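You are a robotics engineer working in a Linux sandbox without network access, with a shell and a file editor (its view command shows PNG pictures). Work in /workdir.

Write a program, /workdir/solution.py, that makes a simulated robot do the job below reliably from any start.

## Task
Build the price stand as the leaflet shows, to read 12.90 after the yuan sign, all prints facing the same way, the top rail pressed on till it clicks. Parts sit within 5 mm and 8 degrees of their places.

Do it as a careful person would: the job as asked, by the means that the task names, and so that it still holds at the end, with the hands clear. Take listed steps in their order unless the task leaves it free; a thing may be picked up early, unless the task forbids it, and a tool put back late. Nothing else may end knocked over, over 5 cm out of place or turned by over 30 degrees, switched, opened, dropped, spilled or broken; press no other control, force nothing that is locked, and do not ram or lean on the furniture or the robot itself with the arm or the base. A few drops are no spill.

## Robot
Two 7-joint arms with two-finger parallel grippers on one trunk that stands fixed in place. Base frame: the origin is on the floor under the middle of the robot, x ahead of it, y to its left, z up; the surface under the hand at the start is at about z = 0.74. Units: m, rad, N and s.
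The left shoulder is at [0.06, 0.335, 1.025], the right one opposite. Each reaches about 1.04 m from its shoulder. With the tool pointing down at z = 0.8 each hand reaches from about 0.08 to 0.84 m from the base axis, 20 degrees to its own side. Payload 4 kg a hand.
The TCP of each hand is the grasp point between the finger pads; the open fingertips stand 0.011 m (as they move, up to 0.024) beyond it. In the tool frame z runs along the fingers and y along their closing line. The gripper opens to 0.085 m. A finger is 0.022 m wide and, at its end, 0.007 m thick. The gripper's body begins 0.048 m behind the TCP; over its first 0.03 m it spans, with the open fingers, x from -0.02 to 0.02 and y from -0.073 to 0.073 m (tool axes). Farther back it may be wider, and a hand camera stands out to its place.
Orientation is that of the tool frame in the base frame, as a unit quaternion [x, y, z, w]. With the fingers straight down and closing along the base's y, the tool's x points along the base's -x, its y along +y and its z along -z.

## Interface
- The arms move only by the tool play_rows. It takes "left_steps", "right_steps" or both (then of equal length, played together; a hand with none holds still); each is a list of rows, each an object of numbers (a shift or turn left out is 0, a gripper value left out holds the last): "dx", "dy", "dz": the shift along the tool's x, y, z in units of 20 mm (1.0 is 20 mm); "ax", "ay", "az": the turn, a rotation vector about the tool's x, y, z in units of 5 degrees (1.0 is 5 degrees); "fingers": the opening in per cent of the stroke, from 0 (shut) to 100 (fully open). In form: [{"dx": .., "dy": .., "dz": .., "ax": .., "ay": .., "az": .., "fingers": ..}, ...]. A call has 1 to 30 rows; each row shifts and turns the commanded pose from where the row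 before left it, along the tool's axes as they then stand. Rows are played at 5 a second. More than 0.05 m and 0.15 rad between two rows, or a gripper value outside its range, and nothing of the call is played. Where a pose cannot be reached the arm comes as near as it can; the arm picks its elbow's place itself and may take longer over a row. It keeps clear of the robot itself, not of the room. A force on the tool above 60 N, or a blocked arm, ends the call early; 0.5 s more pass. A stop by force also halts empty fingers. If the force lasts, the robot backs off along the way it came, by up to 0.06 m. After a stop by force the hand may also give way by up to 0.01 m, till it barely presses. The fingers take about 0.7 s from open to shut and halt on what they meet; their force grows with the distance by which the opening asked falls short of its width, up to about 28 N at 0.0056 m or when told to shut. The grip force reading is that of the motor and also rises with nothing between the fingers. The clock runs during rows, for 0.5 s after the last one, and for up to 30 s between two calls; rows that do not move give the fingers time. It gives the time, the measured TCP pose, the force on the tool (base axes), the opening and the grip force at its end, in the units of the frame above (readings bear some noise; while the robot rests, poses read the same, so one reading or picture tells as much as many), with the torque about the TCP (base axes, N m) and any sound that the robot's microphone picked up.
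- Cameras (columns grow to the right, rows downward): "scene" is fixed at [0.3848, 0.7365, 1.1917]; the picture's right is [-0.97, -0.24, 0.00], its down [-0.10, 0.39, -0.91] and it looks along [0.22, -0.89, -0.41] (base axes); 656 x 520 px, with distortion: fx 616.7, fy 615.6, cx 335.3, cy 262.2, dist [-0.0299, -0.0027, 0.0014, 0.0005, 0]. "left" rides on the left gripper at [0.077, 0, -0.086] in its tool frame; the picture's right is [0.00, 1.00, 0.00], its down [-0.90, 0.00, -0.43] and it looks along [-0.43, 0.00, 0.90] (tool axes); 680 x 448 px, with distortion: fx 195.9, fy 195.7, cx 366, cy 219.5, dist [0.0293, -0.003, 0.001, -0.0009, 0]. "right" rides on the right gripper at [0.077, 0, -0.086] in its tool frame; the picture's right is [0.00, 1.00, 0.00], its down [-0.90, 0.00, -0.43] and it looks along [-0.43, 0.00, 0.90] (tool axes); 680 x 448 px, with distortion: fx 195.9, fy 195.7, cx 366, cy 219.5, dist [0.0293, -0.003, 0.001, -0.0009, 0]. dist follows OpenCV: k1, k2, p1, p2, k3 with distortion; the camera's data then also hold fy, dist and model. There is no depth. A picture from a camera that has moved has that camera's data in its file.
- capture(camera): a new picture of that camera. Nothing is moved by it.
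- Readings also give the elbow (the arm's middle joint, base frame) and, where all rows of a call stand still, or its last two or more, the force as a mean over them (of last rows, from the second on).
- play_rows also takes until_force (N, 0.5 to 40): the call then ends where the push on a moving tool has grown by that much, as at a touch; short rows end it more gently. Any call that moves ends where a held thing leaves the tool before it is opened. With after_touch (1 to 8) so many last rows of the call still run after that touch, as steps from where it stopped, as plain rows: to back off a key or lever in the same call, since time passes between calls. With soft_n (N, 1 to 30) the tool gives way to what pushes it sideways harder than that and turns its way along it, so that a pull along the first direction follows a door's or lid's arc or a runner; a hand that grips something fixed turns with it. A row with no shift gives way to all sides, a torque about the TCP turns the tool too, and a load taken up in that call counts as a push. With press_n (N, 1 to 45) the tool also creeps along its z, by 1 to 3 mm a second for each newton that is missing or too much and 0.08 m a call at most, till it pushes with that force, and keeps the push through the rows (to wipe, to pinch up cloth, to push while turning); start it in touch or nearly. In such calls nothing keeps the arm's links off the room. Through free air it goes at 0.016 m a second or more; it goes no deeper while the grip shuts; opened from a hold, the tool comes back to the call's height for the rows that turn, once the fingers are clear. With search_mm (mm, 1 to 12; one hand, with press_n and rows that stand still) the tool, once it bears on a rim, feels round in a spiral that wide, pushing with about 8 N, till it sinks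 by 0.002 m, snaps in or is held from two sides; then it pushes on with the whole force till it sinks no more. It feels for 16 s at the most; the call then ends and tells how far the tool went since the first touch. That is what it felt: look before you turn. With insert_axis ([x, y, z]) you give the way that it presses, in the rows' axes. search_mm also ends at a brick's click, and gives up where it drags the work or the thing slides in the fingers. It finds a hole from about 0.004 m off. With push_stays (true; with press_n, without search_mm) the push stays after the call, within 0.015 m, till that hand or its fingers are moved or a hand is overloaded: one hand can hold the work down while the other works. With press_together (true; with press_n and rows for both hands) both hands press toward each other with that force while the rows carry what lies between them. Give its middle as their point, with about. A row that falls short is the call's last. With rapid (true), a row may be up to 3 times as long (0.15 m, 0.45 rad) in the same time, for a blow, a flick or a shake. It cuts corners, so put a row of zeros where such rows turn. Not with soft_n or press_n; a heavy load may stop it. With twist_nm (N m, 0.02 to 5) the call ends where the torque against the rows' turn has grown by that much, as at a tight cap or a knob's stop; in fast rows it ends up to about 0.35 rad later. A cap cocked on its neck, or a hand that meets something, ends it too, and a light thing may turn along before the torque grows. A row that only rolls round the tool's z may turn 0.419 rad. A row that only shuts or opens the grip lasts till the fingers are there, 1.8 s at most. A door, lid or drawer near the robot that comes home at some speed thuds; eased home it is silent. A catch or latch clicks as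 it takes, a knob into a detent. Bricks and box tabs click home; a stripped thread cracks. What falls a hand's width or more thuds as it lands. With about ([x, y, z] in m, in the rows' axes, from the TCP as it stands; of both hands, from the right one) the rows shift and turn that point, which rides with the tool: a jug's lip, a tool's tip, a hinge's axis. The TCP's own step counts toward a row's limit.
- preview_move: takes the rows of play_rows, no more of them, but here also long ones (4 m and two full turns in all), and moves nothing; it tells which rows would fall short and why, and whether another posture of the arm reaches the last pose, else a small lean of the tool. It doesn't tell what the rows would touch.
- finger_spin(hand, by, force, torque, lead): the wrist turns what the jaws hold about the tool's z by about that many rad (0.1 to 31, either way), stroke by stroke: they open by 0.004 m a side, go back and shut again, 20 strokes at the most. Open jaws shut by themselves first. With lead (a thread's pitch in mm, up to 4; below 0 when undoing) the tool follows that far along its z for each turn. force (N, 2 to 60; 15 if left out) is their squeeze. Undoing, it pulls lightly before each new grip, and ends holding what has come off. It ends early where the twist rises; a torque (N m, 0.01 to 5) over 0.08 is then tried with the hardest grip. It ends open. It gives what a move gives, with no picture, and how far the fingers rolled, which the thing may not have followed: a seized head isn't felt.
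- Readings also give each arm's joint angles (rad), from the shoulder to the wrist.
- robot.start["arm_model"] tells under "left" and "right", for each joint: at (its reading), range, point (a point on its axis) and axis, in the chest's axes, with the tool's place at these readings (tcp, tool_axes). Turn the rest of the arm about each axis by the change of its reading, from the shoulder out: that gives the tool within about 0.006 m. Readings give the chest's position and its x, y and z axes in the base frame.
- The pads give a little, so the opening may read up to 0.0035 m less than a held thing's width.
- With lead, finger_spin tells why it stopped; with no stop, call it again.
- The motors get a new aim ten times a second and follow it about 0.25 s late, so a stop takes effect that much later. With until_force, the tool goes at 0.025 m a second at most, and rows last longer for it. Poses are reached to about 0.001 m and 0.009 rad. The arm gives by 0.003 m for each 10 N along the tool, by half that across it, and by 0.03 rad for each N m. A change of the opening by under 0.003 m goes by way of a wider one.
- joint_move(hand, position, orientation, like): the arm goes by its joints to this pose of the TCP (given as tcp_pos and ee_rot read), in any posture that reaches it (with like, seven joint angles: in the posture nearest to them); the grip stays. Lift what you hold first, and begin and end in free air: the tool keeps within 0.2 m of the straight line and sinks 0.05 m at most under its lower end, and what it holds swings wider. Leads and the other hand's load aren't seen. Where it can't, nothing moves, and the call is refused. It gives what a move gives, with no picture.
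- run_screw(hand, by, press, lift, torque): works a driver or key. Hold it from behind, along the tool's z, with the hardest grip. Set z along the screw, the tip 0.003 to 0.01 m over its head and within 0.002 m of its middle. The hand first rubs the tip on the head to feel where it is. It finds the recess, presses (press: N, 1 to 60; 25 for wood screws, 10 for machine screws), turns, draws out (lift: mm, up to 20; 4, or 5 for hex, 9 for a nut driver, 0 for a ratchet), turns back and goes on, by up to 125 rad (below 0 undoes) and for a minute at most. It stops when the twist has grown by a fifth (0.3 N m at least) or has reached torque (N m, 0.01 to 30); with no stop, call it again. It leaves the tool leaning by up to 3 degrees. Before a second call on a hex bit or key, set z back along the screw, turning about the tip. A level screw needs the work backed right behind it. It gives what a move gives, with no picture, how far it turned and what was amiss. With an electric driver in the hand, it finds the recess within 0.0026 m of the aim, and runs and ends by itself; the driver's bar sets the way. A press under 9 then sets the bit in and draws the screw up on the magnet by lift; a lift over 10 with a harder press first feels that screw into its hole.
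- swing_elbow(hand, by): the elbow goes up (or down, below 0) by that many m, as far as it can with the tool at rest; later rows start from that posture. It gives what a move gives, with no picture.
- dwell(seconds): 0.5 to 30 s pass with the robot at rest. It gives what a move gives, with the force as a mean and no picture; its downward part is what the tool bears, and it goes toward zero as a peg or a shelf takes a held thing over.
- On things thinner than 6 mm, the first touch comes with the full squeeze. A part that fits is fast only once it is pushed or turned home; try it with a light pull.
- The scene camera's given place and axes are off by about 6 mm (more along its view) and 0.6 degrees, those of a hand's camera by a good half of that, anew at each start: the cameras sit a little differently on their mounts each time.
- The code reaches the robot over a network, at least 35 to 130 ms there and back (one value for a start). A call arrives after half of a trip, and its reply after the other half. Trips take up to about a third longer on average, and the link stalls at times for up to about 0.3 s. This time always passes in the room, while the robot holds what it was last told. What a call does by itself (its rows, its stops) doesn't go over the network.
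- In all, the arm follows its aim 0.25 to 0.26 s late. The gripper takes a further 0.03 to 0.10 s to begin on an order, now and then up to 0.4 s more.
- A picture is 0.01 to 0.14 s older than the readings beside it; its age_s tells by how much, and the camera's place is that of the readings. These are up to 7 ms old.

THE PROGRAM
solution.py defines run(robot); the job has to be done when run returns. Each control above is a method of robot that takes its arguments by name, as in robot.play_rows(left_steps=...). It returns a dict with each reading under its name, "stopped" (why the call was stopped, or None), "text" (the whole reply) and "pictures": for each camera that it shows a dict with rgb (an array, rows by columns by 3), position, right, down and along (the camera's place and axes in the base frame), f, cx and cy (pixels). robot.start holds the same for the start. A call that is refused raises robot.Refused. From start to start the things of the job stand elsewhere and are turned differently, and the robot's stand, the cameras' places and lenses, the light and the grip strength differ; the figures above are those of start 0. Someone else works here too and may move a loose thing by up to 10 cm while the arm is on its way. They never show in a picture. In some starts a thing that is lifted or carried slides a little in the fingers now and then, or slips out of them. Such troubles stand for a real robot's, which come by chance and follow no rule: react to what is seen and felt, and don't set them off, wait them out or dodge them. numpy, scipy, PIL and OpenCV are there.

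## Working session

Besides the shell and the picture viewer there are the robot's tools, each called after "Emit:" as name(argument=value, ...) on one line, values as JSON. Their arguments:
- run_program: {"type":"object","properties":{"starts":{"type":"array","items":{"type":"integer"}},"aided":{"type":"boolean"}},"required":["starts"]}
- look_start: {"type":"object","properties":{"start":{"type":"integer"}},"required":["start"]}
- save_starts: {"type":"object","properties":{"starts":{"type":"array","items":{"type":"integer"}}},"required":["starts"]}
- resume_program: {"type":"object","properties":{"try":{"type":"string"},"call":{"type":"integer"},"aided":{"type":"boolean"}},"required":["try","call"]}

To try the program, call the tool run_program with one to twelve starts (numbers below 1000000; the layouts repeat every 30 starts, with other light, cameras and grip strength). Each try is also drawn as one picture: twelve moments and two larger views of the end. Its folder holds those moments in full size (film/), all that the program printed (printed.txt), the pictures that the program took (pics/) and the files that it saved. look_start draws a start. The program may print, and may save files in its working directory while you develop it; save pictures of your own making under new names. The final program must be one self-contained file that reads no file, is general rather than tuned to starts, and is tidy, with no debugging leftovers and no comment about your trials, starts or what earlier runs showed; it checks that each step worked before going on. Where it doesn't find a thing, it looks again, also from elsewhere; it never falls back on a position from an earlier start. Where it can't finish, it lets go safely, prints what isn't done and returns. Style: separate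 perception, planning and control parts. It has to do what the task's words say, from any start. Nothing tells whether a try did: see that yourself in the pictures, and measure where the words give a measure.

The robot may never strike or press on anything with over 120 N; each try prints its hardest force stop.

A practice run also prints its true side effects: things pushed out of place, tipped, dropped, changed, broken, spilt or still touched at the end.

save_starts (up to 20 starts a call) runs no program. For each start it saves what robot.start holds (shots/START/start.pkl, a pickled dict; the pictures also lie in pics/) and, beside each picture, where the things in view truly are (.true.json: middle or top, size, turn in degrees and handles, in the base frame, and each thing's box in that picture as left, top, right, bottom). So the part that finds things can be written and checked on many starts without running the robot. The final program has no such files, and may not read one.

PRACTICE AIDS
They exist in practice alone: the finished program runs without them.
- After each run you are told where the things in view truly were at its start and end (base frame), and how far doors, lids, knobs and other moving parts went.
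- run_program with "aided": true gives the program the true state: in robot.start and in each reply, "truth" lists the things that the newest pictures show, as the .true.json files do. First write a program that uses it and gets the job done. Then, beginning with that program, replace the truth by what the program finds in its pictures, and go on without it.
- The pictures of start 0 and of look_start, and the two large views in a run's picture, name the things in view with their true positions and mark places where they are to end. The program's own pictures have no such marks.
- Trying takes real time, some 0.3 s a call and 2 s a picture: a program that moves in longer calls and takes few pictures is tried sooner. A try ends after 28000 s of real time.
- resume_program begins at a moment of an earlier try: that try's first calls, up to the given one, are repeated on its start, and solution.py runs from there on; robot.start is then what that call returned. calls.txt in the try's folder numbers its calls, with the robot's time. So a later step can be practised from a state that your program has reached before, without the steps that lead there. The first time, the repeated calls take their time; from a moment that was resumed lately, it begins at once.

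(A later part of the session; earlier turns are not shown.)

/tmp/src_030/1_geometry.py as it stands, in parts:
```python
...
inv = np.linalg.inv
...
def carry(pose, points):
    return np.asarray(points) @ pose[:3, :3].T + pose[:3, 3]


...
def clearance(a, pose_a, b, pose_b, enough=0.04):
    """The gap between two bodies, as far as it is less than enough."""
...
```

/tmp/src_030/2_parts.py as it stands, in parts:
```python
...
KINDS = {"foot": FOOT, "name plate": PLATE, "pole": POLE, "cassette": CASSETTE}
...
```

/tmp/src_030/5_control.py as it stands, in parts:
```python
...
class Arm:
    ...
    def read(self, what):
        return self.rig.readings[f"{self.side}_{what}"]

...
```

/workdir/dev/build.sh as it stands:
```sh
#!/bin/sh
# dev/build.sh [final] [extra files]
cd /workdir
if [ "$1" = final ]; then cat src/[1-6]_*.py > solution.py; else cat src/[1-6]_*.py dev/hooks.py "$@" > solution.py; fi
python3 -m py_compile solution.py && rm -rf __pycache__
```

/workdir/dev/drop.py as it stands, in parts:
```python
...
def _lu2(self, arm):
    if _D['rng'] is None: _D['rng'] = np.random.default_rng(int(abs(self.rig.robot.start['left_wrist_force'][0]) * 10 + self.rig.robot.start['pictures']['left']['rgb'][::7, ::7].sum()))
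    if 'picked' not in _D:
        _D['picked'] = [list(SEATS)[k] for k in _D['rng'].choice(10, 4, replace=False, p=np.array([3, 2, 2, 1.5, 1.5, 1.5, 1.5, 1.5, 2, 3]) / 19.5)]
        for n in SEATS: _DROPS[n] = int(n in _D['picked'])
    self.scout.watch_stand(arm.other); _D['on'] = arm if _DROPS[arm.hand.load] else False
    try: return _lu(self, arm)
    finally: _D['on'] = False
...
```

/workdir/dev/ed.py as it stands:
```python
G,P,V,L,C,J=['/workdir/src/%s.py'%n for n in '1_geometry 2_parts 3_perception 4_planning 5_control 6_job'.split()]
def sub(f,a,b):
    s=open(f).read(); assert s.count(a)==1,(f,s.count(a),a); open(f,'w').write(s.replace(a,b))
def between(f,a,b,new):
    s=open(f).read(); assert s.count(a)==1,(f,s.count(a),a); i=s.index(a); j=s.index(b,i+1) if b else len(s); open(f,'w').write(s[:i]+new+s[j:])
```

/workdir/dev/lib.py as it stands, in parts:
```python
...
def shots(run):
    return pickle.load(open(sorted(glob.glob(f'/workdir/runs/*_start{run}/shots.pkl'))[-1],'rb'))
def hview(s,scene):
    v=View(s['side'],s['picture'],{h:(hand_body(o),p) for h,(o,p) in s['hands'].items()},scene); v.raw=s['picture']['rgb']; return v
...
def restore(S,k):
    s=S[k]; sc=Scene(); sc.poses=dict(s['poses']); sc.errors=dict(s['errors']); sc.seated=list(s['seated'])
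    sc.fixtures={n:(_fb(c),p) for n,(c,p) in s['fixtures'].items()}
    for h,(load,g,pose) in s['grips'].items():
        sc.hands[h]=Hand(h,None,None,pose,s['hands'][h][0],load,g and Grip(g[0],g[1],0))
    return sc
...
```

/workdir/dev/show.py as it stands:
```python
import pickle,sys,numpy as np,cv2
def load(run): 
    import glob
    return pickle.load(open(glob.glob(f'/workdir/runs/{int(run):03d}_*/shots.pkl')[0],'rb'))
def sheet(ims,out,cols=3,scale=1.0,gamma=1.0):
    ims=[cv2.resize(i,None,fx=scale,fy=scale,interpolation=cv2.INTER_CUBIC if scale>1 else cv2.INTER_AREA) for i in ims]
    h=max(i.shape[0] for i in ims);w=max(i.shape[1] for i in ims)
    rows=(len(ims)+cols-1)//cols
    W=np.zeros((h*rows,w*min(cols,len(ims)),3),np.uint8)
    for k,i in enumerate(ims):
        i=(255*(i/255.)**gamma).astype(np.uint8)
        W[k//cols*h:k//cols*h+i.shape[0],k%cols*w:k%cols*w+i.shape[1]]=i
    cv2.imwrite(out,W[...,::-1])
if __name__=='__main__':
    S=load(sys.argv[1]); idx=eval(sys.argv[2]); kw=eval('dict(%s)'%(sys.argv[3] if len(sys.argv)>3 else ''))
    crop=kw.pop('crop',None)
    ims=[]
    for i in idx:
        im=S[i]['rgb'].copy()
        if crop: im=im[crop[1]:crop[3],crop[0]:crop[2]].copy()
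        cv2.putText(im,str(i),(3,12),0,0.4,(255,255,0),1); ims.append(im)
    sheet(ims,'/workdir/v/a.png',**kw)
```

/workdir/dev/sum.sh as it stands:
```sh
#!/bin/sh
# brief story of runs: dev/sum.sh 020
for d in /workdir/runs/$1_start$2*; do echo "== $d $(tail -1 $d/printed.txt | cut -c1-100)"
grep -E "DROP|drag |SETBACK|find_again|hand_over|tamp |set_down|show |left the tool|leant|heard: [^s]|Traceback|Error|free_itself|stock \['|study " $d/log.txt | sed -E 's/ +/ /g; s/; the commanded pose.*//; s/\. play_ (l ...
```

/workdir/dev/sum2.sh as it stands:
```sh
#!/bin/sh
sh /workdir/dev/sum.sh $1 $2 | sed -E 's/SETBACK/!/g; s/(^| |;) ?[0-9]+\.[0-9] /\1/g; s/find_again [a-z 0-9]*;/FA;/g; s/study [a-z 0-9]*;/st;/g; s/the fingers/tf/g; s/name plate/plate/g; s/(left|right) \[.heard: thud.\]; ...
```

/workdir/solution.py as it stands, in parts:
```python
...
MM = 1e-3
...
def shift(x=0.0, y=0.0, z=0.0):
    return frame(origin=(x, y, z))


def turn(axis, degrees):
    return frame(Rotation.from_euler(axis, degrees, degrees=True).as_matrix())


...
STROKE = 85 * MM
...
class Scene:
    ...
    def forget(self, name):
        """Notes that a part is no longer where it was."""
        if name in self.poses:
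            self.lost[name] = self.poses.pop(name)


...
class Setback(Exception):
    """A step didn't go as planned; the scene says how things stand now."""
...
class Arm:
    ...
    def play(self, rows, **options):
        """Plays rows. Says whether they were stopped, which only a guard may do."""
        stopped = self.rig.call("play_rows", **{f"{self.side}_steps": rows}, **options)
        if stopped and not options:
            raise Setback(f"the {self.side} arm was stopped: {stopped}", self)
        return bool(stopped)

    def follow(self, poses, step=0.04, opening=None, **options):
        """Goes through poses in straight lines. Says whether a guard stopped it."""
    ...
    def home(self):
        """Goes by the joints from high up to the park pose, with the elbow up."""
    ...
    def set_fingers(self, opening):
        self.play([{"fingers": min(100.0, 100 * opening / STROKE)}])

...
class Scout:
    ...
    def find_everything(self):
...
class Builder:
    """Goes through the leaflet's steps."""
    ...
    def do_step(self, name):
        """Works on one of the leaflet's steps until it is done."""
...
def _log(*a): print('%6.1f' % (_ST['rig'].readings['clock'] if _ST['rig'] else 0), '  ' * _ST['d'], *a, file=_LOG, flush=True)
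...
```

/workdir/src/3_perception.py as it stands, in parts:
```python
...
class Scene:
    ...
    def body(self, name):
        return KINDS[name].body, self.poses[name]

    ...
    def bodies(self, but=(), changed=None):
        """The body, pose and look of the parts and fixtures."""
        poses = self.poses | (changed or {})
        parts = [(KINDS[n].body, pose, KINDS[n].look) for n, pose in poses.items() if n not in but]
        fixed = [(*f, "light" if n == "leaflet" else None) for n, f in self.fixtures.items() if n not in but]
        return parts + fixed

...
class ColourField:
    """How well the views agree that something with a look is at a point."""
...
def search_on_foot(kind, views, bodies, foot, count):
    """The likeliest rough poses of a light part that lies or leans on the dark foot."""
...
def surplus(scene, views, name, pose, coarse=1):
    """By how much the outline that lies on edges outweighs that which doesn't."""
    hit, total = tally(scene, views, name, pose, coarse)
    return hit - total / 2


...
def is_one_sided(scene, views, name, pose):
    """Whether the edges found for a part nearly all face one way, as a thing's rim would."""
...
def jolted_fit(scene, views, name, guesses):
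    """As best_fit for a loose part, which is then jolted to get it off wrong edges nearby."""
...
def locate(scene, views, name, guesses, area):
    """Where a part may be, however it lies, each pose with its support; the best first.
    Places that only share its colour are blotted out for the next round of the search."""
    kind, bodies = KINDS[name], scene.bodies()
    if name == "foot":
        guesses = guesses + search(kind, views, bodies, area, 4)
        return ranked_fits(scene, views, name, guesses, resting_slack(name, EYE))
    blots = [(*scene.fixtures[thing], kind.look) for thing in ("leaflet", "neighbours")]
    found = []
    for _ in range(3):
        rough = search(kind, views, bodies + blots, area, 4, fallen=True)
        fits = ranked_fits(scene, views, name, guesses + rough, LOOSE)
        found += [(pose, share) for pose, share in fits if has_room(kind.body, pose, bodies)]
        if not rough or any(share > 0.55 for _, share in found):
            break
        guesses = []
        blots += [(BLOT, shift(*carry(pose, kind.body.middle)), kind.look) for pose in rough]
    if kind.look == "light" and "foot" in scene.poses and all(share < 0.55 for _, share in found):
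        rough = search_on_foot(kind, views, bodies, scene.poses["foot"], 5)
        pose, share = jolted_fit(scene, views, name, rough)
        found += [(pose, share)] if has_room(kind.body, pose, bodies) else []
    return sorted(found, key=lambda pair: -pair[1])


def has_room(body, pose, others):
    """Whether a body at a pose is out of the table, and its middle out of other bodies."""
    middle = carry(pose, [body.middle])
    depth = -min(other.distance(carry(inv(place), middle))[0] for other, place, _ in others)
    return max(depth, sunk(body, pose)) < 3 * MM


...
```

```bash
cd /workdir && cat > dev/t58.py <<'EOF'
exec(open('/workdir/dev/lib.py').read())
import re
def paleness(sc,V,n,p):
    b=KINDS[n].body; rng=np.random.default_rng(0); pts=carry(p,rng.uniform(b.low,b.high,(100,3)))
    k=np.argmax(abs(p[2,:2])); up=p[:3,k]*np.sign(p[2,k]); top=pts+up*((b.high[k]-0.0005)-(pts-carry(p,b.middle))@up)[:,None]
    return float(ColourField('pale',V,sc.bodies())(top[None]).mean())
def one(tag,sc,V,n):
    global climb
    c0=climb; box_={}
    def c(*a,**k): r=c0(*a,**k); box_['s']=r[1].max(); return r
    climb=c; rough=search_on_foot(KINDS[n],V,sc.bodies(),sc.poses['foot'],5); climb=c0
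    p,s=jolted_fit(sc,V,n,rough)
    print(tag,n[:4],'rough %.2f sup %.2f surplus %.0f pale %.2f clear %.0f'%(box_['s'],s,surplus(sc,V,n,p),paleness(sc,V,n,p),1000*clearance(KINDS[n].body,p,*sc.body('foot'))),(carry(inv(sc.poses['foot'])@p,KINDS[n].body.middle)*1000).round(),int(has_room(KINDS[n].body,p,sc.bodies())),int(is_one_sided(sc,V,n,p)),flush=True)
if sys.argv[1]=='0':
  for st,ks in ((444,(39,40,41)),(444,(42,43,44)),(421,(36,37,38))):
    S=shots(st); sc=restore(S,ks[0]); sc.poses.pop('pole',None); one('TRUE',sc,[hview(S[k],sc) for k in ks],'pole')
for d in sorted(glob.glob('/workdir/runs/02[59]_start*'))[int(sys.argv[1])::2]:
    S=pickle.load(open(d+'/shots.pkl','rb')); txt=open(d+'/log.txt').read()
    sets=[(m[1],eval(m[2])) for m in re.finditer(r'way round (.*?) (\[\d+, \d+, \d+\])',txt)]
    for what,ks in sets[:2]:
        sc=restore(S,ks[0])
        if 'pole' in sc.seated or len(sc.poses)<8 or what!='foot': continue
        sc.poses['foot']=S[ks[-1]+1]['poses']['foot']
        V=[hview(S[k],sc) for k in ks]
        for n in ('pole',):
            if n in sc.seated: continue
            one(d[-3:],sc,V,n)
EOF
OMP_NUM_THREADS=1 python3 dev/t58.py 0 & OMP_NUM_THREADS=1 python3 dev/t58.py 1; wait
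```

```text
431 pole rough 0.51 sup 0.27 surplus -23 pale 0.05 clear -9 [ 83. -20.   9.] 0 0
TRUE pole rough 0.68 sup 0.79 surplus 52 pale 0.72 clear -1 [ 0. -7. 58.] 1 0
433 pole rough 0.55 sup 0.30 surplus -40 pale 0.17 clear 7 [53. 69. 64.] 1 1
TRUE pole rough 0.76 sup 0.75 surplus 62 pale 0.78 clear -1 [ 1. -7. 59.] 1 0
435 pole rough 0.30 sup 0.23 surplus -48 pale 0.26 clear -9 [ 47. -34.  21.] 1 0
TRUE pole rough 0.50 sup 0.79 surplus 80 pale 0.65 clear 1 [ -3. -34.  62.] 1 0
437 pole rough 0.33 sup 0.59 surplus 11 pale 0.46 clear 40 [ 28. 107.  70.] 1 0
430 pole rough 0.72 sup 0.32 surplus -30 pale 0.86 clear 4 [-66. -77.  12.] 0 0
439 pole rough 0.66 sup 0.42 surplus -18 pale 0.49 clear -9 [86. -6. 26.] 1 0
430 pole rough 0.36 sup 0.37 surplus -16 pale 0.40 clear 9 [ -50. -104.   53.] 1 0
439 pole rough 0.30 sup 0.44 surplus 1 pale 0.39 clear -9 [  8. -13.  -7.] 0 1
432 pole rough 0.59 sup 0.40 surplus -21 pale 0.40 clear -9 [-83. -15.  29.] 1 0
441 pole rough 0.47 sup 0.54 surplus 8 pale 0.56 clear 21 [135. 113.  23.] 1 0
432 pole rough 0.50 sup 0.48 surplus 2 pale 0.13 clear 30 [-127.   39.   57.] 1 0
443 pole rough 0.73 sup 0.32 surplus -17 pale 0.68 clear 1 [29. 81.  7.] 0 0
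434 pole rough 0.44 sup 0.30 surplus -33 pale 0.34 clear -6 [ -3. -16.  49.] 1 0
443 pole rough 0.36 sup 0.63 surplus 13 pale 0.29 clear 20 [106.  83.  53.] 1 0
436 pole rough 0.45 sup 0.31 surplus -26 pale 0.32 clear 8 [ 92. -70.  35.] 1 1
445 pole rough 0.36 sup 0.69 surplus 23 pale 0.27 clear -9 [-21. -49.  16.] 1 1
447 pole rough 0.37 sup 0.47 surplus 2 pale 0.23 clear 24 [119.  99.  36.] 1 0
438 pole rough 0.56 sup 0.28 surplus -25 pale 0.39 clear 8 [-106.   71.   31.] 0 1
466 pole rough 0.36 sup 0.27 surplus -27 pale 0.24 clear -9 [ 63. -50.  19.] 0 0
440 pole rough 0.32 sup 0.32 surplus -32 pale 0.11 clear -8 [  9. -42.  34.] 0 0
444 pole rough 0.44 sup 0.27 surplus -44 pale 0.15 clear 12 [-90. -40.  69.] 1 1
446 pole rough 0.47 sup 0.18 surplus -41 pale 0.64 clear 4 [-91.  66.  29.] 1 0
448 pole rough 0.33 sup 0.24 surplus -33 pale 0.13 clear -8 [80. 47. 23.] 0 0
```

```bash
cd /workdir && python3 - <<'EOF'
exec(open('/workdir/dev/ed.py').read())
sub(V,'''        found += [(pose, share)] if has_room(kind.body, pose, bodies) else []
''','''        if abs(clearance(kind.body, pose, *scene.body("foot"))) < 3 * MM:
            found.append((pose, share))
''')
EOF
sed -i 's/self.scout.watch_stand(arm.other)/self.scout.watch_seat(arm.other, arm.hand.load)/' dev/drop.py
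cat dev/bias.py; cat > dev/drop2.py <<'EOF'

# ---------------- development only: lets go of the pole and the plate over the foot; short build ----------------
_DROPS = {'pole': 2, 'name plate': 1}; _D = {'rng': None}
_lu = Builder.line_up
def _lu2(self, arm):
    if _D['rng'] is None: _D['rng'] = np.random.default_rng(int(self.rig.robot.start['pictures']['left']['rgb'][::7, ::7].sum()))
    twin = _lu(self, arm); n = arm.hand.load; r = _D['rng']
    if _DROPS.get(n):
        _DROPS[n] -= 1; up = r.uniform(5, 30) + (35 if n != 'pole' else 0); off = r.uniform(-22, 22, 2) * MM
        if n != 'pole': off = off + (self.scene.poses['foot'][:3, 1] * r.uniform(0, .05))[:2]
        _log('DROP', n, up, off)
        arm.follow([shift(z=up * MM) @ arm.pose, shift(*off, up * MM) @ arm.pose @ turn('y', r.normal(0, 8))], step=0.02)
        w = arm.hand.grip.width; arm.hand.load = None; self.scene.forget(n)
        arm.play([{'fingers': min(100, 100 * (w + .014) / STROKE)}, {'dz': -1}, {'dz': -1}, {'dz': -1}]); arm.set_fingers(0)
        raise Setback(f'the {n} left the fingers')
    return twin
Builder.line_up = _lu2
def _short(self):
    for arm in self.arms.values(): arm.home()
    self.scout.find_everything()
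    for name in ("foot", "name plate", "pole"): self.do_step(name)
Builder.build = _short
EOF
sh dev/build.sh dev/drop2.py; python3 -c "import ast;ast.parse(open('/workdir/solution.py').read())"
```

```text
# ---------------- development only: a short build, with the rail lined up off its seat ----------------
_lu3 = Builder.line_up
def _lu4(self, arm):
    twin = _lu3(self, arm); name = arm.hand.load
    if name == 'top rail' and not _ST.get('biased'):
        _ST['biased'] = 1; k = int(self.rig.robot.start['pictures']['left']['rgb'][::7, ::7].sum()) % 4
        b = (2.8, -2.8, 3.3, -3.3)[k] * MM; _log('BIAS', b)
        d = shift(*self.scene.seat(name)[:3, 0] * b); self.scene.poses['cassette'] = d @ self.scene.poses['cassette']
        arm.settle(over_seat(self.scene, arm.hand, twin, 5 * MM))
    return twin
Builder.line_up = _lu4
_c0 = Rig.call
def _c1(self, control, **k):
    try: return _c0(self, control, **k)
    finally:
        if 'press_n' in k and _ST.get('biased'):
            s = 'left' if 'left_steps' in k else 'right'; _log('torque', (self.scene.seat('top rail')[:3, :3].T @ self.readings[s + '_wrist_torque']).round(2))
Rig.call = _c1
def _short(self):
    for arm in self.arms.values(): arm.home()
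    self.scout.find_everything()
    for name in ("foot", "pole", "cassette", "tile yuan", "tile 0"): self.do_step(name)
    self.rig.heard_click = False; self.do_step('top rail')
Builder.build = _short
```

Emit:
run_program(starts=[444,421,422,426,428,431,433,437])

```text
start 444: the program ran to its end; ended at 403 s after 250 calls; force stops 0; side effects: none; picture: runs/030_start444/film.png
truly, at the start (base frame, m): price stand foot middle [0.582, -0.004, 0.766], turned -175.0 degrees; square pole middle [0.555, 0.17, 0.788], turned -90.0 degrees; figure cassette middle [0.74, 0.26, 0.796], turned -90.0 degrees; yuan sign tile middle [0.55, -0.26, 0.777], turned -90.0 degrees; figure one tile middle [0.7, -0.14, 0.777], turned -90.0 degrees; figure two tile middle [0.625, -0.2, 0.777], turned -90.0 degrees; figure nine tile middle [0.55, -0.14, 0.777], turned -90.0 degrees; figure nought tile middle [0.625, -0.14, 0.777], turned -90.0 degrees; sale star middle [0.701, -0.245, 0.784], turned -90.0 degrees; name plate middle [0.555, 0.29, 0.764], turned -90.0 degrees; top rail middle [0.648, 0.257, 0.758], turned -95.0 degrees; figure five tile middle [0.55, -0.2, 0.777], turned -90.0 degrees; figure seven tile middle [0.625, -0.26, 0.777], turned -90.0 degrees; cup price ticket middle [0.645, 0.46, 0.767], turned -180.0 degrees; shelf divider middle [0.665, 0.505, 0.791], turned 0.0 degrees; shelf divider middle [0.665, 0.55, 0.791], turned 0.0 degrees
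truly, at the end (base frame, m): price stand foot middle [0.455, 0.026, 0.766], turned -176.0 degrees; square pole middle [0.456, 0.014, 0.8], turned -86.0 degrees; figure cassette middle [0.74, 0.26, 0.796], turned -90.0 degrees; yuan sign tile middle [0.55, -0.26, 0.777], turned -90.0 degrees; figure one tile middle [0.7, -0.14, 0.777], turned -90.0 degrees; figure two tile middle [0.625, -0.2, 0.777], turned -90.0 degrees; figure nine tile middle [0.55, -0.14, 0.777], turned -90.0 degrees; figure nought tile middle [0.625, -0.14, 0.777], turned -90.0 degrees; sale star middle [0.701, -0.245, 0.784], turned -90.0 degrees; name plate middle [0.451, 0.068, 0.776], turned -176.0 degrees; top rail middle [0.648, 0.257, 0.758], turned -95.0 degrees; figure five tile middle [0.55, -0.2, 0.777], turned -90.0 degrees; figure seven tile middle [0.625, -0.26, 0.777], turned -90.0 degrees; cup price ticket middle [0.645, 0.46, 0.767], turned -180.0 degrees; shelf divider middle [0.665, 0.505, 0.791], turned 0.0 degrees
The price stand is built.

start 421: the program ran to its end; ended at 804 s after 441 calls; force stops 0; side effects: none; picture: runs/030_start421/film.png
truly, at the start (base frame, m): price stand foot middle [0.625, 0.008, 0.766], turned -11.0 degrees; square pole middle [0.555, 0.17, 0.788], turned -90.0 degrees; figure cassette middle [0.74, 0.26, 0.796], turned -90.0 degrees; yuan sign tile middle [0.55, -0.26, 0.777], turned -90.0 degrees; figure one tile middle [0.7, -0.14, 0.777], turned -90.0 degrees; figure two tile middle [0.625, -0.2, 0.777], turned -90.0 degrees; figure nine tile middle [0.55, -0.14, 0.777], turned -90.0 degrees; figure nought tile middle [0.625, -0.14, 0.777], turned -90.0 degrees; sale star middle [0.701, -0.245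, 0.784], turned -90.0 degrees; name plate middle [0.555, 0.29, 0.764], turned -90.0 degrees; top rail middle [0.633, 0.303, 0.758], turned -73.0 degrees; figure five tile middle [0.55, -0.2, 0.777], turned -90.0 degrees; figure seven tile middle [0.625, -0.26, 0.777], turned -90.0 degrees; cup price ticket middle [0.645, 0.46, 0.767], turned -180.0 degrees; shelf divider middle [0.665, 0.505, 0.791], turned 0.0 degrees; shelf divider middle [0.665, 0.55, 0.791], turned 0.0 degrees
truly, at the end (base frame, m): price stand foot middle [0.452, 0.012, 0.766], turned -10.0 degrees; square pole middle [0.454, 0.024, 0.8], turned 169.0 degrees; figure cassette middle [0.74, 0.26, 0.796], turned -90.0 degrees; yuan sign tile middle [0.55, -0.26, 0.777], turned -90.0 degrees; figure one tile middle [0.7, -0.14, 0.777], turned -90.0 degrees; figure two tile middle [0.625, -0.2, 0.777], turned -90.0 degrees; figure nine tile middle [0.55, -0.14, 0.777], turned -90.0 degrees; figure nought tile middle [0.625, -0.14, 0.777], turned -90.0 degrees; sale star middle [0.701, -0.245, 0.784], turned -90.0 degrees; name plate middle [0.445, -0.029, 0.776], turned -10.0 degrees; top rail middle [0.633, 0.303, 0.758], turned -73.0 degrees; figure five tile middle [0.55, -0.2, 0.777], turned -90.0 degrees; figure seven tile middle [0.625, -0.26, 0.777], turned -90.0 degrees; cup price ticket middle [0.645, 0.46, 0.767], turned -180.0 degrees; shelf divider middle [0.665, 0.505, 0.791], turned 0.0 degrees; shelf divider middle [0.665, 0.55, 0.791], turned 0.0 degrees
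The price stand is built.

start 422: the program ran to its end; ended at 279 s after 158 calls; force stops 0; side effects: none; picture: runs/030_start422/film.png
truly, at the start (base frame, m): price stand foot middle [0.494, -0.031, 0.766], turned 86.0 degrees; square pole middle [0.605, 0.17, 0.788], turned -90.0 degrees; figure cassette middle [0.79, 0.26, 0.796], turned -90.0 degrees; yuan sign tile middle [0.6, -0.26, 0.777], turned -90.0 degrees; figure one tile middle [0.75, -0.14, 0.777], turned -90.0 degrees; figure two tile middle [0.675, -0.2, 0.777], turned -90.0 degrees; figure nine tile middle [0.6, -0.14, 0.777], turned -90.0 degrees; figure nought tile middle [0.675, -0.14, 0.777], turned -90.0 degrees; sale star middle [0.751, -0.245, 0.784], turned -90.0 degrees; name plate middle [0.605, 0.29, 0.764], turned -90.0 degrees; top rail middle [0.581, 0.099, 0.752], turned -175.0 degrees; figure five tile middle [0.6, -0.2, 0.777], turned -90.0 degrees; figure seven tile middle [0.675, -0.26, 0.777], turned -90.0 degrees; cup price ticket middle [0.695, 0.46, 0.767], turned -180.0 degrees; shelf divider middle [0.715, 0.505, 0.791], turned 0.0 degrees
truly, at the end (base frame, m): price stand foot middle [0.481, 0.009, 0.766], turned 85.0 degrees; square pole middle [0.469, 0.01, 0.8], turned -95.0 degrees; figure cassette middle [0.79, 0.26, 0.796], turned -90.0 degrees; yuan sign tile middle [0.6, -0.26, 0.777], turned -90.0 degrees; figure one tile middle [0.75, -0.14, 0.777], turned -90.0 degrees; figure two tile middle [0.675, -0.2, 0.777], turned -90.0 degrees; figure nine tile middle [0.6, -0.14, 0.777], turned -90.0 degrees; figure nought tile middle [0.675, -0.14, 0.777], turned -90.0 degrees; sale star middle [0.751, -0.245, 0.784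], turned -90.0 degrees; name plate middle [0.524, 0.006, 0.776], turned 85.0 degrees; top rail middle [0.471, 0.336, 0.752], turned -115.0 degrees; figure five tile middle [0.6, -0.2, 0.777], turned -90.0 degrees; figure seven tile middle [0.675, -0.26, 0.777], turned -90.0 degrees; cup price ticket middle [0.695, 0.46, 0.767], turned -180.0 degrees; green paper cup middle [0.605, 0.627, 0.765], turned -105.0 degrees; shelf divider middle [0.715, 0.505, 0.791], turned 0.0 degrees
The price stand is built.

start 426: the program ran to its end; ended at 612 s after 309 calls; force stops 0; side effects: none; picture: runs/030_start426/film.png
truly, at the start (base frame, m): price stand foot middle [0.499, -0.036, 0.766], turned 75.0 degrees; square pole middle [0.605, 0.12, 0.788], turned -90.0 degrees; figure cassette middle [0.79, 0.21, 0.796], turned -90.0 degrees; yuan sign tile middle [0.6, -0.31, 0.777], turned -90.0 degrees; figure one tile middle [0.75, -0.19, 0.777], turned -90.0 degrees; figure two tile middle [0.675, -0.25, 0.777], turned -90.0 degrees; figure nine tile middle [0.6, -0.19, 0.777], turned -90.0 degrees; figure nought tile middle [0.675, -0.19, 0.777], turned -90.0 degrees; sale star middle [0.751, -0.295, 0.784], turned -90.0 degrees; name plate middle [0.605, 0.24, 0.764], turned -90.0 degrees; top rail middle [0.507, 0.303, 0.752], turned -83.0 degrees; figure five tile middle [0.6, -0.25, 0.777], turned -90.0 degrees; figure seven tile middle [0.675, -0.31, 0.777], turned -90.0 degrees; cup price ticket middle [0.695, 0.41, 0.767], turned -180.0 degrees; shelf divider middle [0.715, 0.455, 0.791], turned 0.0 degrees; shelf divider middle [0.715, 0.5, 0.791], turned 0.0 degrees
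truly, at the end (base frame, m): price stand foot middle [0.499, -0.036, 0.766], turned 75.0 degrees; square pole middle [0.488, -0.033, 0.8], turned -16.0 degrees; figure cassette middle [0.79, 0.21, 0.796], turned -90.0 degrees; yuan sign tile middle [0.6, -0.31, 0.777], turned -90.0 degrees; figure one tile middle [0.75, -0.19, 0.777], turned -90.0 degrees; figure two tile middle [0.675, -0.25, 0.777], turned -90.0 degrees; figure nine tile middle [0.6, -0.19, 0.777], turned -90.0 degrees; figure nought tile middle [0.675, -0.19, 0.777], turned -90.0 degrees; sale star middle [0.751, -0.295, 0.784], turned -90.0 degrees; name plate middle [0.54, -0.048, 0.776], turned 75.0 degrees; top rail middle [0.507, 0.303, 0.752], turned -83.0 degrees; figure five tile middle [0.6, -0.25, 0.777], turned -90.0 degrees; figure seven tile middle [0.675, -0.31, 0.777], turned -90.0 degrees; green paper cup middle [0.605, 0.577, 0.765], turned -105.0 degrees; cup price ticket middle [0.695, 0.41, 0.767], turned -180.0 degrees; shelf divider middle [0.715, 0.455, 0.791], turned 0.0 degrees
The price stand is built.

start 428: the program ran to its end; ended at 819 s after 405 calls; force stops 0; side effects: none; picture: runs/030_start428/film.png
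truly, at the start (base frame, m): price stand foot middle [0.525, 0.021, 0.766], turned -74.0 degrees; square pole middle [0.605, 0.17, 0.788], turned -90.0 degrees; figure cassette middle [0.79, 0.26, 0.796], turned -90.0 degrees; yuan sign tile middle [0.6, -0.26, 0.777], turned -90.0 degrees; figure one tile middle [0.75, -0.14, 0.777], turned -90.0 degrees; figure two tile middle [0.675, -0.2, 0.777], turned -90.0 degrees; figure nine tile middle [0.6, -0.14, 0.777], turned -90.0 degrees; figure nought tile middle [0.675, -0.14, 0.777], turned -90.0 degrees; sale star middle [0.751, -0.245, 0.784], turned -90.0 degrees; name plate middle [0.605, 0.29, 0.764], turned -90.0 degrees; top rail middle [0.503, 0.34, 0.752], turned 82.0 degrees; figure five tile middle [0.6, -0.2, 0.777], turned -90.0 degrees; figure seven tile middle [0.675, -0.26, 0.777], turned -90.0 degrees; cup price ticket middle [0.695, 0.46, 0.767], turned -180.0 degrees; shelf divider middle [0.715, 0.505, 0.791], turned 0.0 degrees
truly, at the end (base frame, m): price stand foot middle [0.467, 0.018, 0.766], turned -73.0 degrees; square pole middle [0.478, 0.021, 0.8], turned -73.0 degrees; figure cassette middle [0.79, 0.26, 0.796], turned -90.0 degrees; yuan sign tile middle [0.6, -0.26, 0.777], turned -90.0 degrees; figure one tile middle [0.75, -0.14, 0.777], turned -90.0 degrees; figure two tile middle [0.675, -0.2, 0.777], turned -90.0 degrees; figure nine tile middle [0.6, -0.14, 0.777], turned -90.0 degrees; figure nought tile middle [0.675, -0.14, 0.777], turned -90.0 degrees; sale star middle [0.751, -0.245, 0.784], turned -90.0 degrees; name plate middle [0.426, 0.006, 0.776], turned -73.0 degrees; top rail middle [0.503, 0.34, 0.752], turned 82.0 degrees; figure five tile middle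 [0.6, -0.2, 0.777], turned -90.0 degrees; figure seven tile middle [0.675, -0.26, 0.777], turned -90.0 degrees; cup price ticket middle [0.695, 0.46, 0.767], turned -180.0 degrees; green paper cup middle [0.605, 0.627, 0.765], turned -105.0 degrees; shelf divider middle [0.715, 0.505, 0.791], turned 0.0 degrees
The price stand is built.

start 431: the program ran to its end; ended at 651 s after 313 calls; force stops 0; side effects: none; picture: runs/030_start431/film.png
truly, at the start (base frame, m): price stand foot middle [0.625, -0.051, 0.766], turned 75.0 degrees; square pole middle [0.605, 0.12, 0.788], turned -90.0 degrees; figure cassette middle [0.79, 0.21, 0.796], turned -90.0 degrees; yuan sign tile middle [0.6, -0.31, 0.777], turned -90.0 degrees; figure one tile middle [0.75, -0.19, 0.777], turned -90.0 degrees; figure two tile middle [0.675, -0.25, 0.777], turned -90.0 degrees; figure nine tile middle [0.6, -0.19, 0.777], turned -90.0 degrees; figure nought tile middle [0.675, -0.19, 0.777], turned -90.0 degrees; sale star middle [0.751, -0.295, 0.784], turned -90.0 degrees; name plate middle [0.605, 0.24, 0.764], turned -90.0 degrees; top rail middle [0.697, 0.263, 0.758], turned 70.0 degrees; figure five tile middle [0.6, -0.25, 0.777], turned -90.0 degrees; figure seven tile middle [0.675, -0.31, 0.777], turned -90.0 degrees
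truly, at the end (base frame, m): price stand foot middle [0.492, -0.032, 0.766], turned 75.0 degrees; square pole middle [0.48, -0.029, 0.8], turned 165.0 degrees; figure cassette middle [0.79, 0.21, 0.796], turned -90.0 degrees; yuan sign tile middle [0.6, -0.31, 0.777], turned -90.0 degrees; figure one tile middle [0.75, -0.19, 0.777], turned -90.0 degrees; figure two tile middle [0.675, -0.25, 0.777], turned -90.0 degrees; figure nine tile middle [0.6, -0.19, 0.777], turned -90.0 degrees; figure nought tile middle [0.675, -0.19, 0.777], turned -90.0 degrees; sale star middle [0.751, -0.295, 0.784], turned -90.0 degrees; name plate middle [0.533, -0.044, 0.776], turned 75.0 degrees; top rail middle [0.697, 0.263, 0.758], turned 70.0 degrees; figure five tile middle [0.6, -0.25, 0.777], turned -90.0 degrees; figure seven tile middle [0.675, -0.31, 0.777], turned -90.0 degrees; cup price ticket middle [0.695, 0.41, 0.767], turned -180.0 degrees; shelf divider middle [0.715, 0.455, 0.791], turned 0.0 degrees; shelf divider middle [0.715, 0.5, 0.791], turned 0.0 degrees
The price stand is built.

start 433: the program ran to its end; ended at 539 s after 297 calls; force stops 0; side effects: none; picture: runs/030_start433/film.png
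truly, at the start (base frame, m): price stand foot middle [0.524, 0.03, 0.766], turned -102.0 degrees; square pole middle [0.555, 0.17, 0.788], turned -90.0 degrees; figure cassette middle [0.74, 0.26, 0.796], turned -90.0 degrees; yuan sign tile middle [0.55, -0.26, 0.777], turned -90.0 degrees; figure one tile middle [0.7, -0.14, 0.777], turned -90.0 degrees; figure two tile middle [0.625, -0.2, 0.777], turned -90.0 degrees; figure nine tile middle [0.55, -0.14, 0.777], turned -90.0 degrees; figure nought tile middle [0.625, -0.14, 0.777], turned -90.0 degrees; sale star middle [0.701, -0.245, 0.784], turned -90.0 degrees; name plate middle [0.555, 0.29, 0.764], turned -90.0 degrees; top rail middle [0.652, 0.041, 0.755], turned -76.0 degrees; figure five tile middle [0.55, -0.2, 0.777], turned -90.0 degrees; figure seven tile middle [0.625, -0.26, 0.777], turned -90.0 degrees
truly, at the end (base frame, m): price stand foot middle [0.442, 0.022, 0.766], turned -102.0 degrees; square pole middle [0.454, 0.02, 0.8], turned -102.0 degrees; figure cassette middle [0.74, 0.26, 0.796], turned -90.0 degrees; yuan sign tile middle [0.55, -0.26, 0.777], turned -90.0 degrees; figure one tile middle [0.7, -0.14, 0.777], turned -90.0 degrees; figure two tile middle [0.625, -0.2, 0.777], turned -90.0 degrees; figure nine tile middle [0.55, -0.14, 0.777], turned -90.0 degrees; figure nought tile middle [0.625, -0.14, 0.777], turned -90.0 degrees; sale star middle [0.701, -0.245, 0.784], turned -90.0 degrees; name plate middle [0.4, 0.031, 0.776], turned -102.0 degrees; top rail middle [0.652, 0.041, 0.755], turned -76.0 degrees; figure five tile middle [0.55, -0.2, 0.777], turned -90.0 degrees; figure seven tile middle [0.625, -0.26, 0.777], turned -90.0 degrees; cup price ticket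 middle [0.645, 0.46, 0.767], turned -180.0 degrees; shelf divider middle [0.665, 0.505, 0.791], turned 0.0 degrees; shelf divider middle [0.665, 0.55, 0.791], turned 0.0 degrees
The price stand is built.

start 437: the program ran to its end; ended at 553 s after 323 calls; force stops 0; side effects: none; picture: runs/030_start437/film.png
truly, at the start (base frame, m): price stand foot middle [0.667, 0.002, 0.766], turned -43.0 degrees; square pole middle [0.605, 0.17, 0.788], turned -90.0 degrees; figure cassette middle [0.79, 0.26, 0.796], turned -90.0 degrees; yuan sign tile middle [0.6, -0.26, 0.777], turned -90.0 degrees; figure one tile middle [0.75, -0.14, 0.777], turned -90.0 degrees; figure two tile middle [0.675, -0.2, 0.777], turned -90.0 degrees; figure nine tile middle [0.6, -0.14, 0.777], turned -90.0 degrees; figure nought tile middle [0.675, -0.14, 0.777], turned -90.0 degrees; sale star middle [0.751, -0.245, 0.784], turned -90.0 degrees; name plate middle [0.605, 0.29, 0.764], turned -90.0 degrees; top rail middle [0.708, 0.279, 0.758], turned -108.0 degrees; figure five tile middle [0.6, -0.2, 0.777], turned -90.0 degrees; figure seven tile middle [0.675, -0.26, 0.777], turned -90.0 degrees; cup price ticket middle [0.695, 0.46, 0.767], turned -180.0 degrees; shelf divider middle [0.715, 0.505, 0.791], turned 0.0 degrees
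truly, at the end (base frame, m): price stand foot middle [0.469, 0.015, 0.766], turned -42.0 degrees; square pole middle [0.477, 0.024, 0.8], turned -131.0 degrees; figure cassette middle [0.79, 0.26, 0.796], turned -90.0 degrees; yuan sign tile middle [0.6, -0.26, 0.777], turned -90.0 degrees; figure one tile middle [0.75, -0.14, 0.777], turned -90.0 degrees; figure two tile middle [0.675, -0.2, 0.777], turned -90.0 degrees; figure nine tile middle [0.6, -0.14, 0.777], turned -90.0 degrees; figure nought tile middle [0.675, -0.14, 0.777], turned -90.0 degrees; sale star middle [0.751, -0.245, 0.784], turned -90.0 degrees; name plate middle [0.439, -0.018, 0.776], turned -42.0 degrees; top rail middle [0.708, 0.279, 0.758], turned -108.0 degrees; figure five tile middle [0.6, -0.2, 0.777], turned -90.0 degrees; figure seven tile middle [0.675, -0.26, 0.777], turned -90.0 degrees; cup price ticket middle [0.695, 0.46, 0.767], turned -180.0 degrees; shelf divider middle [0.715, 0.505, 0.791], turned 0.0 degrees; shelf divider middle [0.715, 0.55, 0.791], turned 0.0 degrees
The price stand is built.
```

```bash
cd /workdir; sh dev/sum2.sh 030 "" 700; grep -h "way round pole\|way round name" runs/030_*/log.txt | awk '$1>60' | sed -E 's/\[[0-9, ]*\]//; s/ +/ /g' | cut -c1-110; grep -h "load pole" runs/030_*/log.txt | sed -E 's/.*sup (....) slid \((.*)\)  off.*/\1 \2/' | tr '\n' ';'
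```

```text
== 030_start421 The price stand is built.
st;left  the held thing left the tool;!fell;FA;st;! the plate isn't where it was;FA;st;hand_over left;show left;DROP plate 45.80643482345705 [-0.0043 -0.012 ];!fell;FA;st;drag plate;FA;st;hand_over right;show right;DROP pole 13.192385573948439 [-0.0126 -0.0147];!fell;FA;st;st;st;st;st;DROP pole 8.16715184275619 [0.0013 0.0207];!fell;FA;st;
== 030_start422 The price stand is built.
set_down left ;st;DROP plate 62.02391420747415 [-0.035 -0.0032];!fell;FA;st;DROP pole 5.666060383485561 [0.0041 0.0013];!fell;FA;st;
== 030_start426 The price stand is built.
DROP plate 52.870620242710004 [-0.0234 -0.0137];!fell;FA;st;st;DROP pole 21.00990148541966 [-0.0004 0.008 ];!fell;FA;st;st;st;st;st;DROP pole 18.825061800877247 [ 0.0219 -0.0207];!fell;FA;st;hand_over right;
== 030_start428 The price stand is built.
st;DROP plate 49.03205675045805 [-0.0034 -0.0111];!fell;FA;st;drag plate;FA;st;drag plate;FA;st;drag plate;FA;st;hand_over right;show right;DROP pole 15.704871721486459 [0.0213 0.0157];!fell;FA;st;st;st;st;st;! the pole isn't to be seen;FA;st;DROP pole 26.24057508008035 [0.0165 0.0166];!fell;FA;st;
== 030_start431 The price stand is built.
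! the foot isn't where it was;FA;st;st;DROP plate 54.2159054394912 [0.0076 0.0207];!fell;FA;st;DROP pole 25.546197465088653 [ 0.0167 -0.0198];!fell;FA;st;DROP pole 14.949137519026143 [-0.022 0.0188];!fell;FA;st;st;st;st;! the pole isn't to be seen;FA;st;
== 030_start433 The price stand is built.
st;DROP plate 64.9124543222558 [0.0437 0.012 ];!fell;FA;st;hand_over left;show left;DROP pole 14.466666482212766 [0.0168 0.021 ];!fell;FA;st;st;st;DROP pole 22.336244838453055 [-0.0135 -0.0023];!fell;FA;st;
== 030_start437 The price stand is built.
st;DROP plate 64.93500119364806 [0.0136 0.0325];!fell;FA;st;DROP pole 16.480441459595866 [ 0.0099 -0.005 ];!fell;FA;st;DROP pole 7.8356220536010035 [-0.0138 -0.0049];!fell;FA;st;! the pole isn't where it was;FA;st;! the pole isn't where it was;FA;st;! the pole isn't where it was;FA;st;drag pole;FA;st;
== 030_start444 The price stand is built.
st;DROP plate 51.38232111007683 [-0.0198 0.0077];!fell;FA;st;DROP pole 26.95797914990219 [ 0.0173 -0.0114];!fell;FA;st;hand_over right;DROP pole 12.91272817642522 [-0.0007 0.0011];!fell;FA;st;
 152.9 way round name plate (482.1 220.1 742.8|90.9 -0.1 -81.4) lead 0.0 sup 0.67
 191.0 way round name plate (423.8 282.9 742.1|89.6 -0.5 98.8) lead 0.0 sup 0.75
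 218.4 way round name plate (446.7 173.6 871.8|20.6 -8.5 22.5) lead 0.9 sup 0.82
 295.9 way round name plate (439.9 -58.2 742.7|90.3 -0.2 -9.4) lead 0.0 sup 0.73
 331.8 way round name plate (411.6 -114.2 742.9|90.8 -0.1 -9.7) lead 0.0 sup 0.80
 360.1 way round name plate (493.8 -24.0 913.9|37.0 54.4 -147.3) lead 0.9 sup 0.75
 491.6 way round pole (539.2 -104.9 813.3|-97.4 -13.8 179.3) lead inf sup 0.24
 505.9 way round pole (703.2 -237.1 742.0|4.5 9.4 -88.2) lead inf sup 0.30
 587.4 way round pole (627.8 -290.1 766.8|-88.9 11.2 -0.1) lead inf sup 0.43
 604.5 way round pole (696.8 -134.6 819.0|-81.5 6.1 -180.0) lead inf sup 0.25
 664.1 way round pole (429.9 -87.2 748.2|-90.2 -0.4 141.7) lead inf sup 0.77
 747.0 way round pole (459.9 67.1 767.1|-103.4 1.6 -14.5) lead inf sup 0.69
 185.9 way round name plate (487.4 3.1 758.8|-0.3 -0.1 84.6) lead 0.6 sup 0.88
 271.2 way round pole (470.4 12.0 759.1|-0.5 -0.3 85.3) lead inf sup 0.70
 141.9 way round name plate (513.5 -61.0 759.4|2.1 0.1 74.8) lead 0.0 sup 0.84
 154.1 way round name plate (514.5 -61.7 758.9|1.1 -0.0 74.7) lead 0.7 sup 0.82
 252.6 way round pole (598.2 -182.7 765.4|-99.1 -11.3 -173.5) lead inf sup 0.30
 272.1 way round pole (606.2 -315.3 805.0|-89.7 -3.8 10.2) lead inf sup 0.33
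 355.9 way round pole (808.5 282.5 737.5|-4.6 2.0 -143.9) lead inf sup 0.32
 447.7 way round pole (361.5 -76.8 748.7|-72.8 -3.9 -99.0) lead inf sup 0.64
 513.7 way round pole (649.8 -101.5 749.3|-90.3 1.0 73.2) lead inf sup 0.68
 168.4 way round name plate (384.5 -19.7 742.5|61.0 -0.3 106.9) lead 0.0 sup 0.79
 216.1 way round name plate (414.8 -11.0 760.2|118.8 0.0 -73.3) lead 0.0 sup 0.76
 251.6 way round name plate (377.8 -20.6 743.6|86.9 -0.4 106.7) lead 0.0 sup 0.82
 291.4 way round name plate (378.6 -66.2 743.2|89.9 -0.0 -73.1) lead 0.0 sup 0.70
 340.1 way round name plate (472.7 -13.4 907.9|158.9 6.5 19.6) lead 1.0 sup 0.85
 469.3 way round pole (613.4 -99.9 740.4|-92.4 1.0 -89.2) lead inf sup 0.26
 487.8 way round pole (651.6 -141.4 804.9|-6.3 -1.8 34.7) lead inf sup 0.22
 568.2 way round pole (522.9 -51.9 679.0|14.1 -3.8 16.9) lead inf sup 0.19
 590.3 way round pole (788.5 167.3 743.1|9.0 -11.8 -160.2) lead inf sup 0.30
 662.0 way round pole (683.6 -210.0 795.3|-82.8 15.0 14.3) lead inf sup 0.27
 701.1 way round pole (567.8 99.0 750.8|-77.9 -9.5 149.4) lead inf sup 0.76
 773.8 way round pole (505.2 29.5 773.0|-103.8 -0.3 -76.9) lead inf sup 0.62
 198.9 way round name plate (538.2 -23.0 763.5|-0.1 -5.6 74.8) lead 0.6 sup 0.91
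 290.9 way round pole (504.1 -49.8 844.0|179.9 -0.0 80.1) lead inf sup 0.77
 361.1 way round pole (443.2 29.3 748.6|-90.2 -0.7 84.1) lead inf sup 0.37
 379.4 way round pole (597.5 -307.6 740.7|1.4 -6.1 -41.5) lead inf sup 0.27
 472.2 way round pole (625.9 -17.4 786.8|-100.1 12.5 55.6) lead inf sup 0.30
 485.1 way round pole (687.1 -179.3 816.4|-90.2 -1.7 -179.7) lead inf sup 0.38
 570.3 way round pole (330.1 41.0 749.5|-90.3 -1.0 -95.9) lead inf sup 0.76
 163.5 way round name plate (425.0 79.9 766.8|89.7 6.8 61.5) lead 0.0 sup 0.74
 189.7 way round name plate (497.6 106.1 876.2|20.9 -0.9 -0.8) lead 1.0 sup 0.85
 318.9 way round pole (758.3 249.7 751.1|-89.8 5.2 -179.9) lead inf sup 0.62
 338.8 way round pole (648.1 48.0 770.4|-7.7 4.9 14.2) lead inf sup 0.33
 423.6 way round pole (561.0 15.9 747.2|-71.2 1.5 75.8) lead inf sup 0.75
 488.6 way round pole (442.1 14.8 793.8|0.1 -0.1 -12.3) lead inf sup 0.73
 175.6 way round name plate (447.5 21.7 759.4|-0.2 -0.2 -42.4) lead 0.5 sup 0.92
 261.5 way round pole (487.4 20.0 794.3|-0.1 -0.1 137.1) lead inf sup 0.79
 336.2 way round pole (469.7 -42.7 783.7|-95.0 -5.4 52.2) lead inf sup 0.70
 372.0 way round pole (428.5 -99.6 748.8|-90.4 0.2 -143.4) lead inf sup 0.68
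 416.3 way round pole (479.1 -168.1 748.8|-90.0 0.7 36.5) lead inf sup 0.64
 467.2 way round pole (478.9 -168.2 748.8|-90.0 1.9 36.5) lead inf sup 0.61
 500.7 way round pole (442.8 -225.6 748.0|-90.0 2.3 34.7) lead inf sup 0.69
 162.3 way round name plate (429.4 77.1 758.2|-0.5 -0.4 -175.8) lead 0.5 sup 0.79
 251.7 way round pole (558.8 11.8 767.2|-90.2 0.3 94.8) lead inf sup 0.75
 350.2 way round pole (374.2 -17.0 767.4|-65.9 -11.5 -61.3) lead inf sup 0.74
0.77 -0.1 0.1 -0.0|-0.2 -0.5 -0.1;0.77 -0.4 -0.1 -0.4|0.1 0.0 0.0;0.73 0.0 -2.6 -2.0|-0.2 -0.0 0.1;0.66 -0.0 1.9 1.1|-0.4 -0.2 0.3;0.64 0.0 -0.4 -0.2|-0.1 0.0 0.3;0.79 -0.2 -3.5 -0.7|-0.6 -0.1 -0.4;0.64 0.1 0.4 1.0|-0.6 0.0 0.5;0.65 0.0 0.5 -0.6|1.0 0.1 0.2;0.65 -0.1 0.6 0.1|0.2 -0.2 0.2;0.69 -0.5 0.1 2.4|-0.1 0.8 -0.0;0.68 0.3 -0.1 -1.2|0.1 -0.8 0.1;0.64 0.2 0.1 -0.9|-0.1 -0.4 -0.0;0.65 -0.2 0.2 1.6|-0.2 0.5 -0.1;0.66 -0.3 -0.0 0.3|0.1 -0.1 0.1;0.70 0.0 -0.9 -1.2|-0.6 0.4 0.1;0.64 0.0 0.4 -0.3|0.0 0.3 0.0;0.61 -0.2 -0.1 -1.1|1.6 0.1 -0.1;0.66 -0.1 -0.3 0.5|-0.5 0.4 -0.1;0.72 -0.4 -0.2 -1.3|0.1 -0.8 0.0;0.74 0.2 -0.1 0.5|-0.0 0.3 0.0;0.82 -1.1 0.2 1.9|-0.2 0.1 -0.1;0.80 -0.1 -0.0 0.1|0.0 -0.0 0.0;0.76 -0.0 0.3 0.2|-0.2 0.0 -0.1;0.79 0.2 -0.0 1.2|1.0 -0.1 0.2;0.87 -0.2 0.1 -0.2|-0.2 -0.3 -0.2;0.88 -0.1 -0.0 -0.5|-0.0 0.0 -0.0;0.87 -0.4 -1.7 -16.8|-0.8 0.3 -0.3;0.88 0.0 0.1 -0.0|0.0 0.1 0.1;0.66 0.3 0.3 -0.1|-0.3 0.6 -0.2;0.67 -0.3 -0.2 0.4|0.2 -0.2 0.1;0.68 -0.1 -0.1 0.1|0.1 0.1 0.1;0.61 0.5 -0.2 1.2|0.2 0.3 -0.2;0.66 -0.2 0.1 -0.1|-0.0 0.1 0.0;0.82 -0.2 -0.2 0.3|1.2 -0.4 -0.2;0.80 -0.0 -0.2 0.9|0.1 -0.1 -0.0;0.70 0.6 0.0 0.1|-0.0 0.9 0.1;0.70 -0.2 -0.1 0.2|0.1 -0.0 0.1;0.79 -0.2 -2.5 -0.8|-0.3 -0.3 -0.3;0.74 -0.1 0.2 -0.1|0.2 -0.2 -0.3;0.64 -1.3 -0.1 -1.7|0.1 -1.7 -0.2;0.63 0.3 -0.0 -0.2|0.0 -0.0 -0.1;0.64 0.0 -0.0 0.2|0.1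 0.2 -0.1;0.79 1.6 0.1 0.9|-0.1 -0.1 -0.1;0.72 0.9 0.2 0.6|-0.2 -0.3 0.0;0.72 -0.6 -0.2 -0.6|0.1 -0.1 -0.2;0.71 0.1 -0.1 0.1|0.0 0.1 -0.1;0.75 0.5 0.1 -0.4|-0.2 -0.1 0.0;0.70 1.9 -0.1 -1.3|0.1 -2.4 -0.1;0.70 -0.3 0.1 0.3|-0.2 -0.2 0.0;0.63 0.1 -1.3 -1.1|0.4 0.7 -0.0;0.66 0.1 0.3 -0.5|-0.0 0.2 -0.1;0.66 0.0 0.3 -0.3|0.3 -0.0 -0.1;0.61 0.7 -0.2 0.0|0.2 0.3 0.0;0.57 0.1 -0.1 1.1|0.1 0.1 -0.0;0.60 -0.2 -1.8 0.9|-1.4 0.1 -0.1;0.64 0.1 1.7 -0.7|3.0 -0.1 0.1;0.75 0.1 0.1 -0.0|-0.0 -0.2 0.3;0.72 -0.1 -0.0 0.1|0.1 0.2 0.1;0.63 0.1 -1.3 -1.5|-1.2 0.1 -0.2;0.69 0.1 0.2 -0.2|0.1 -0.3 -0.0;0.69 0.1 0.1 -0.2|0.0 -0.1 0.0;
```

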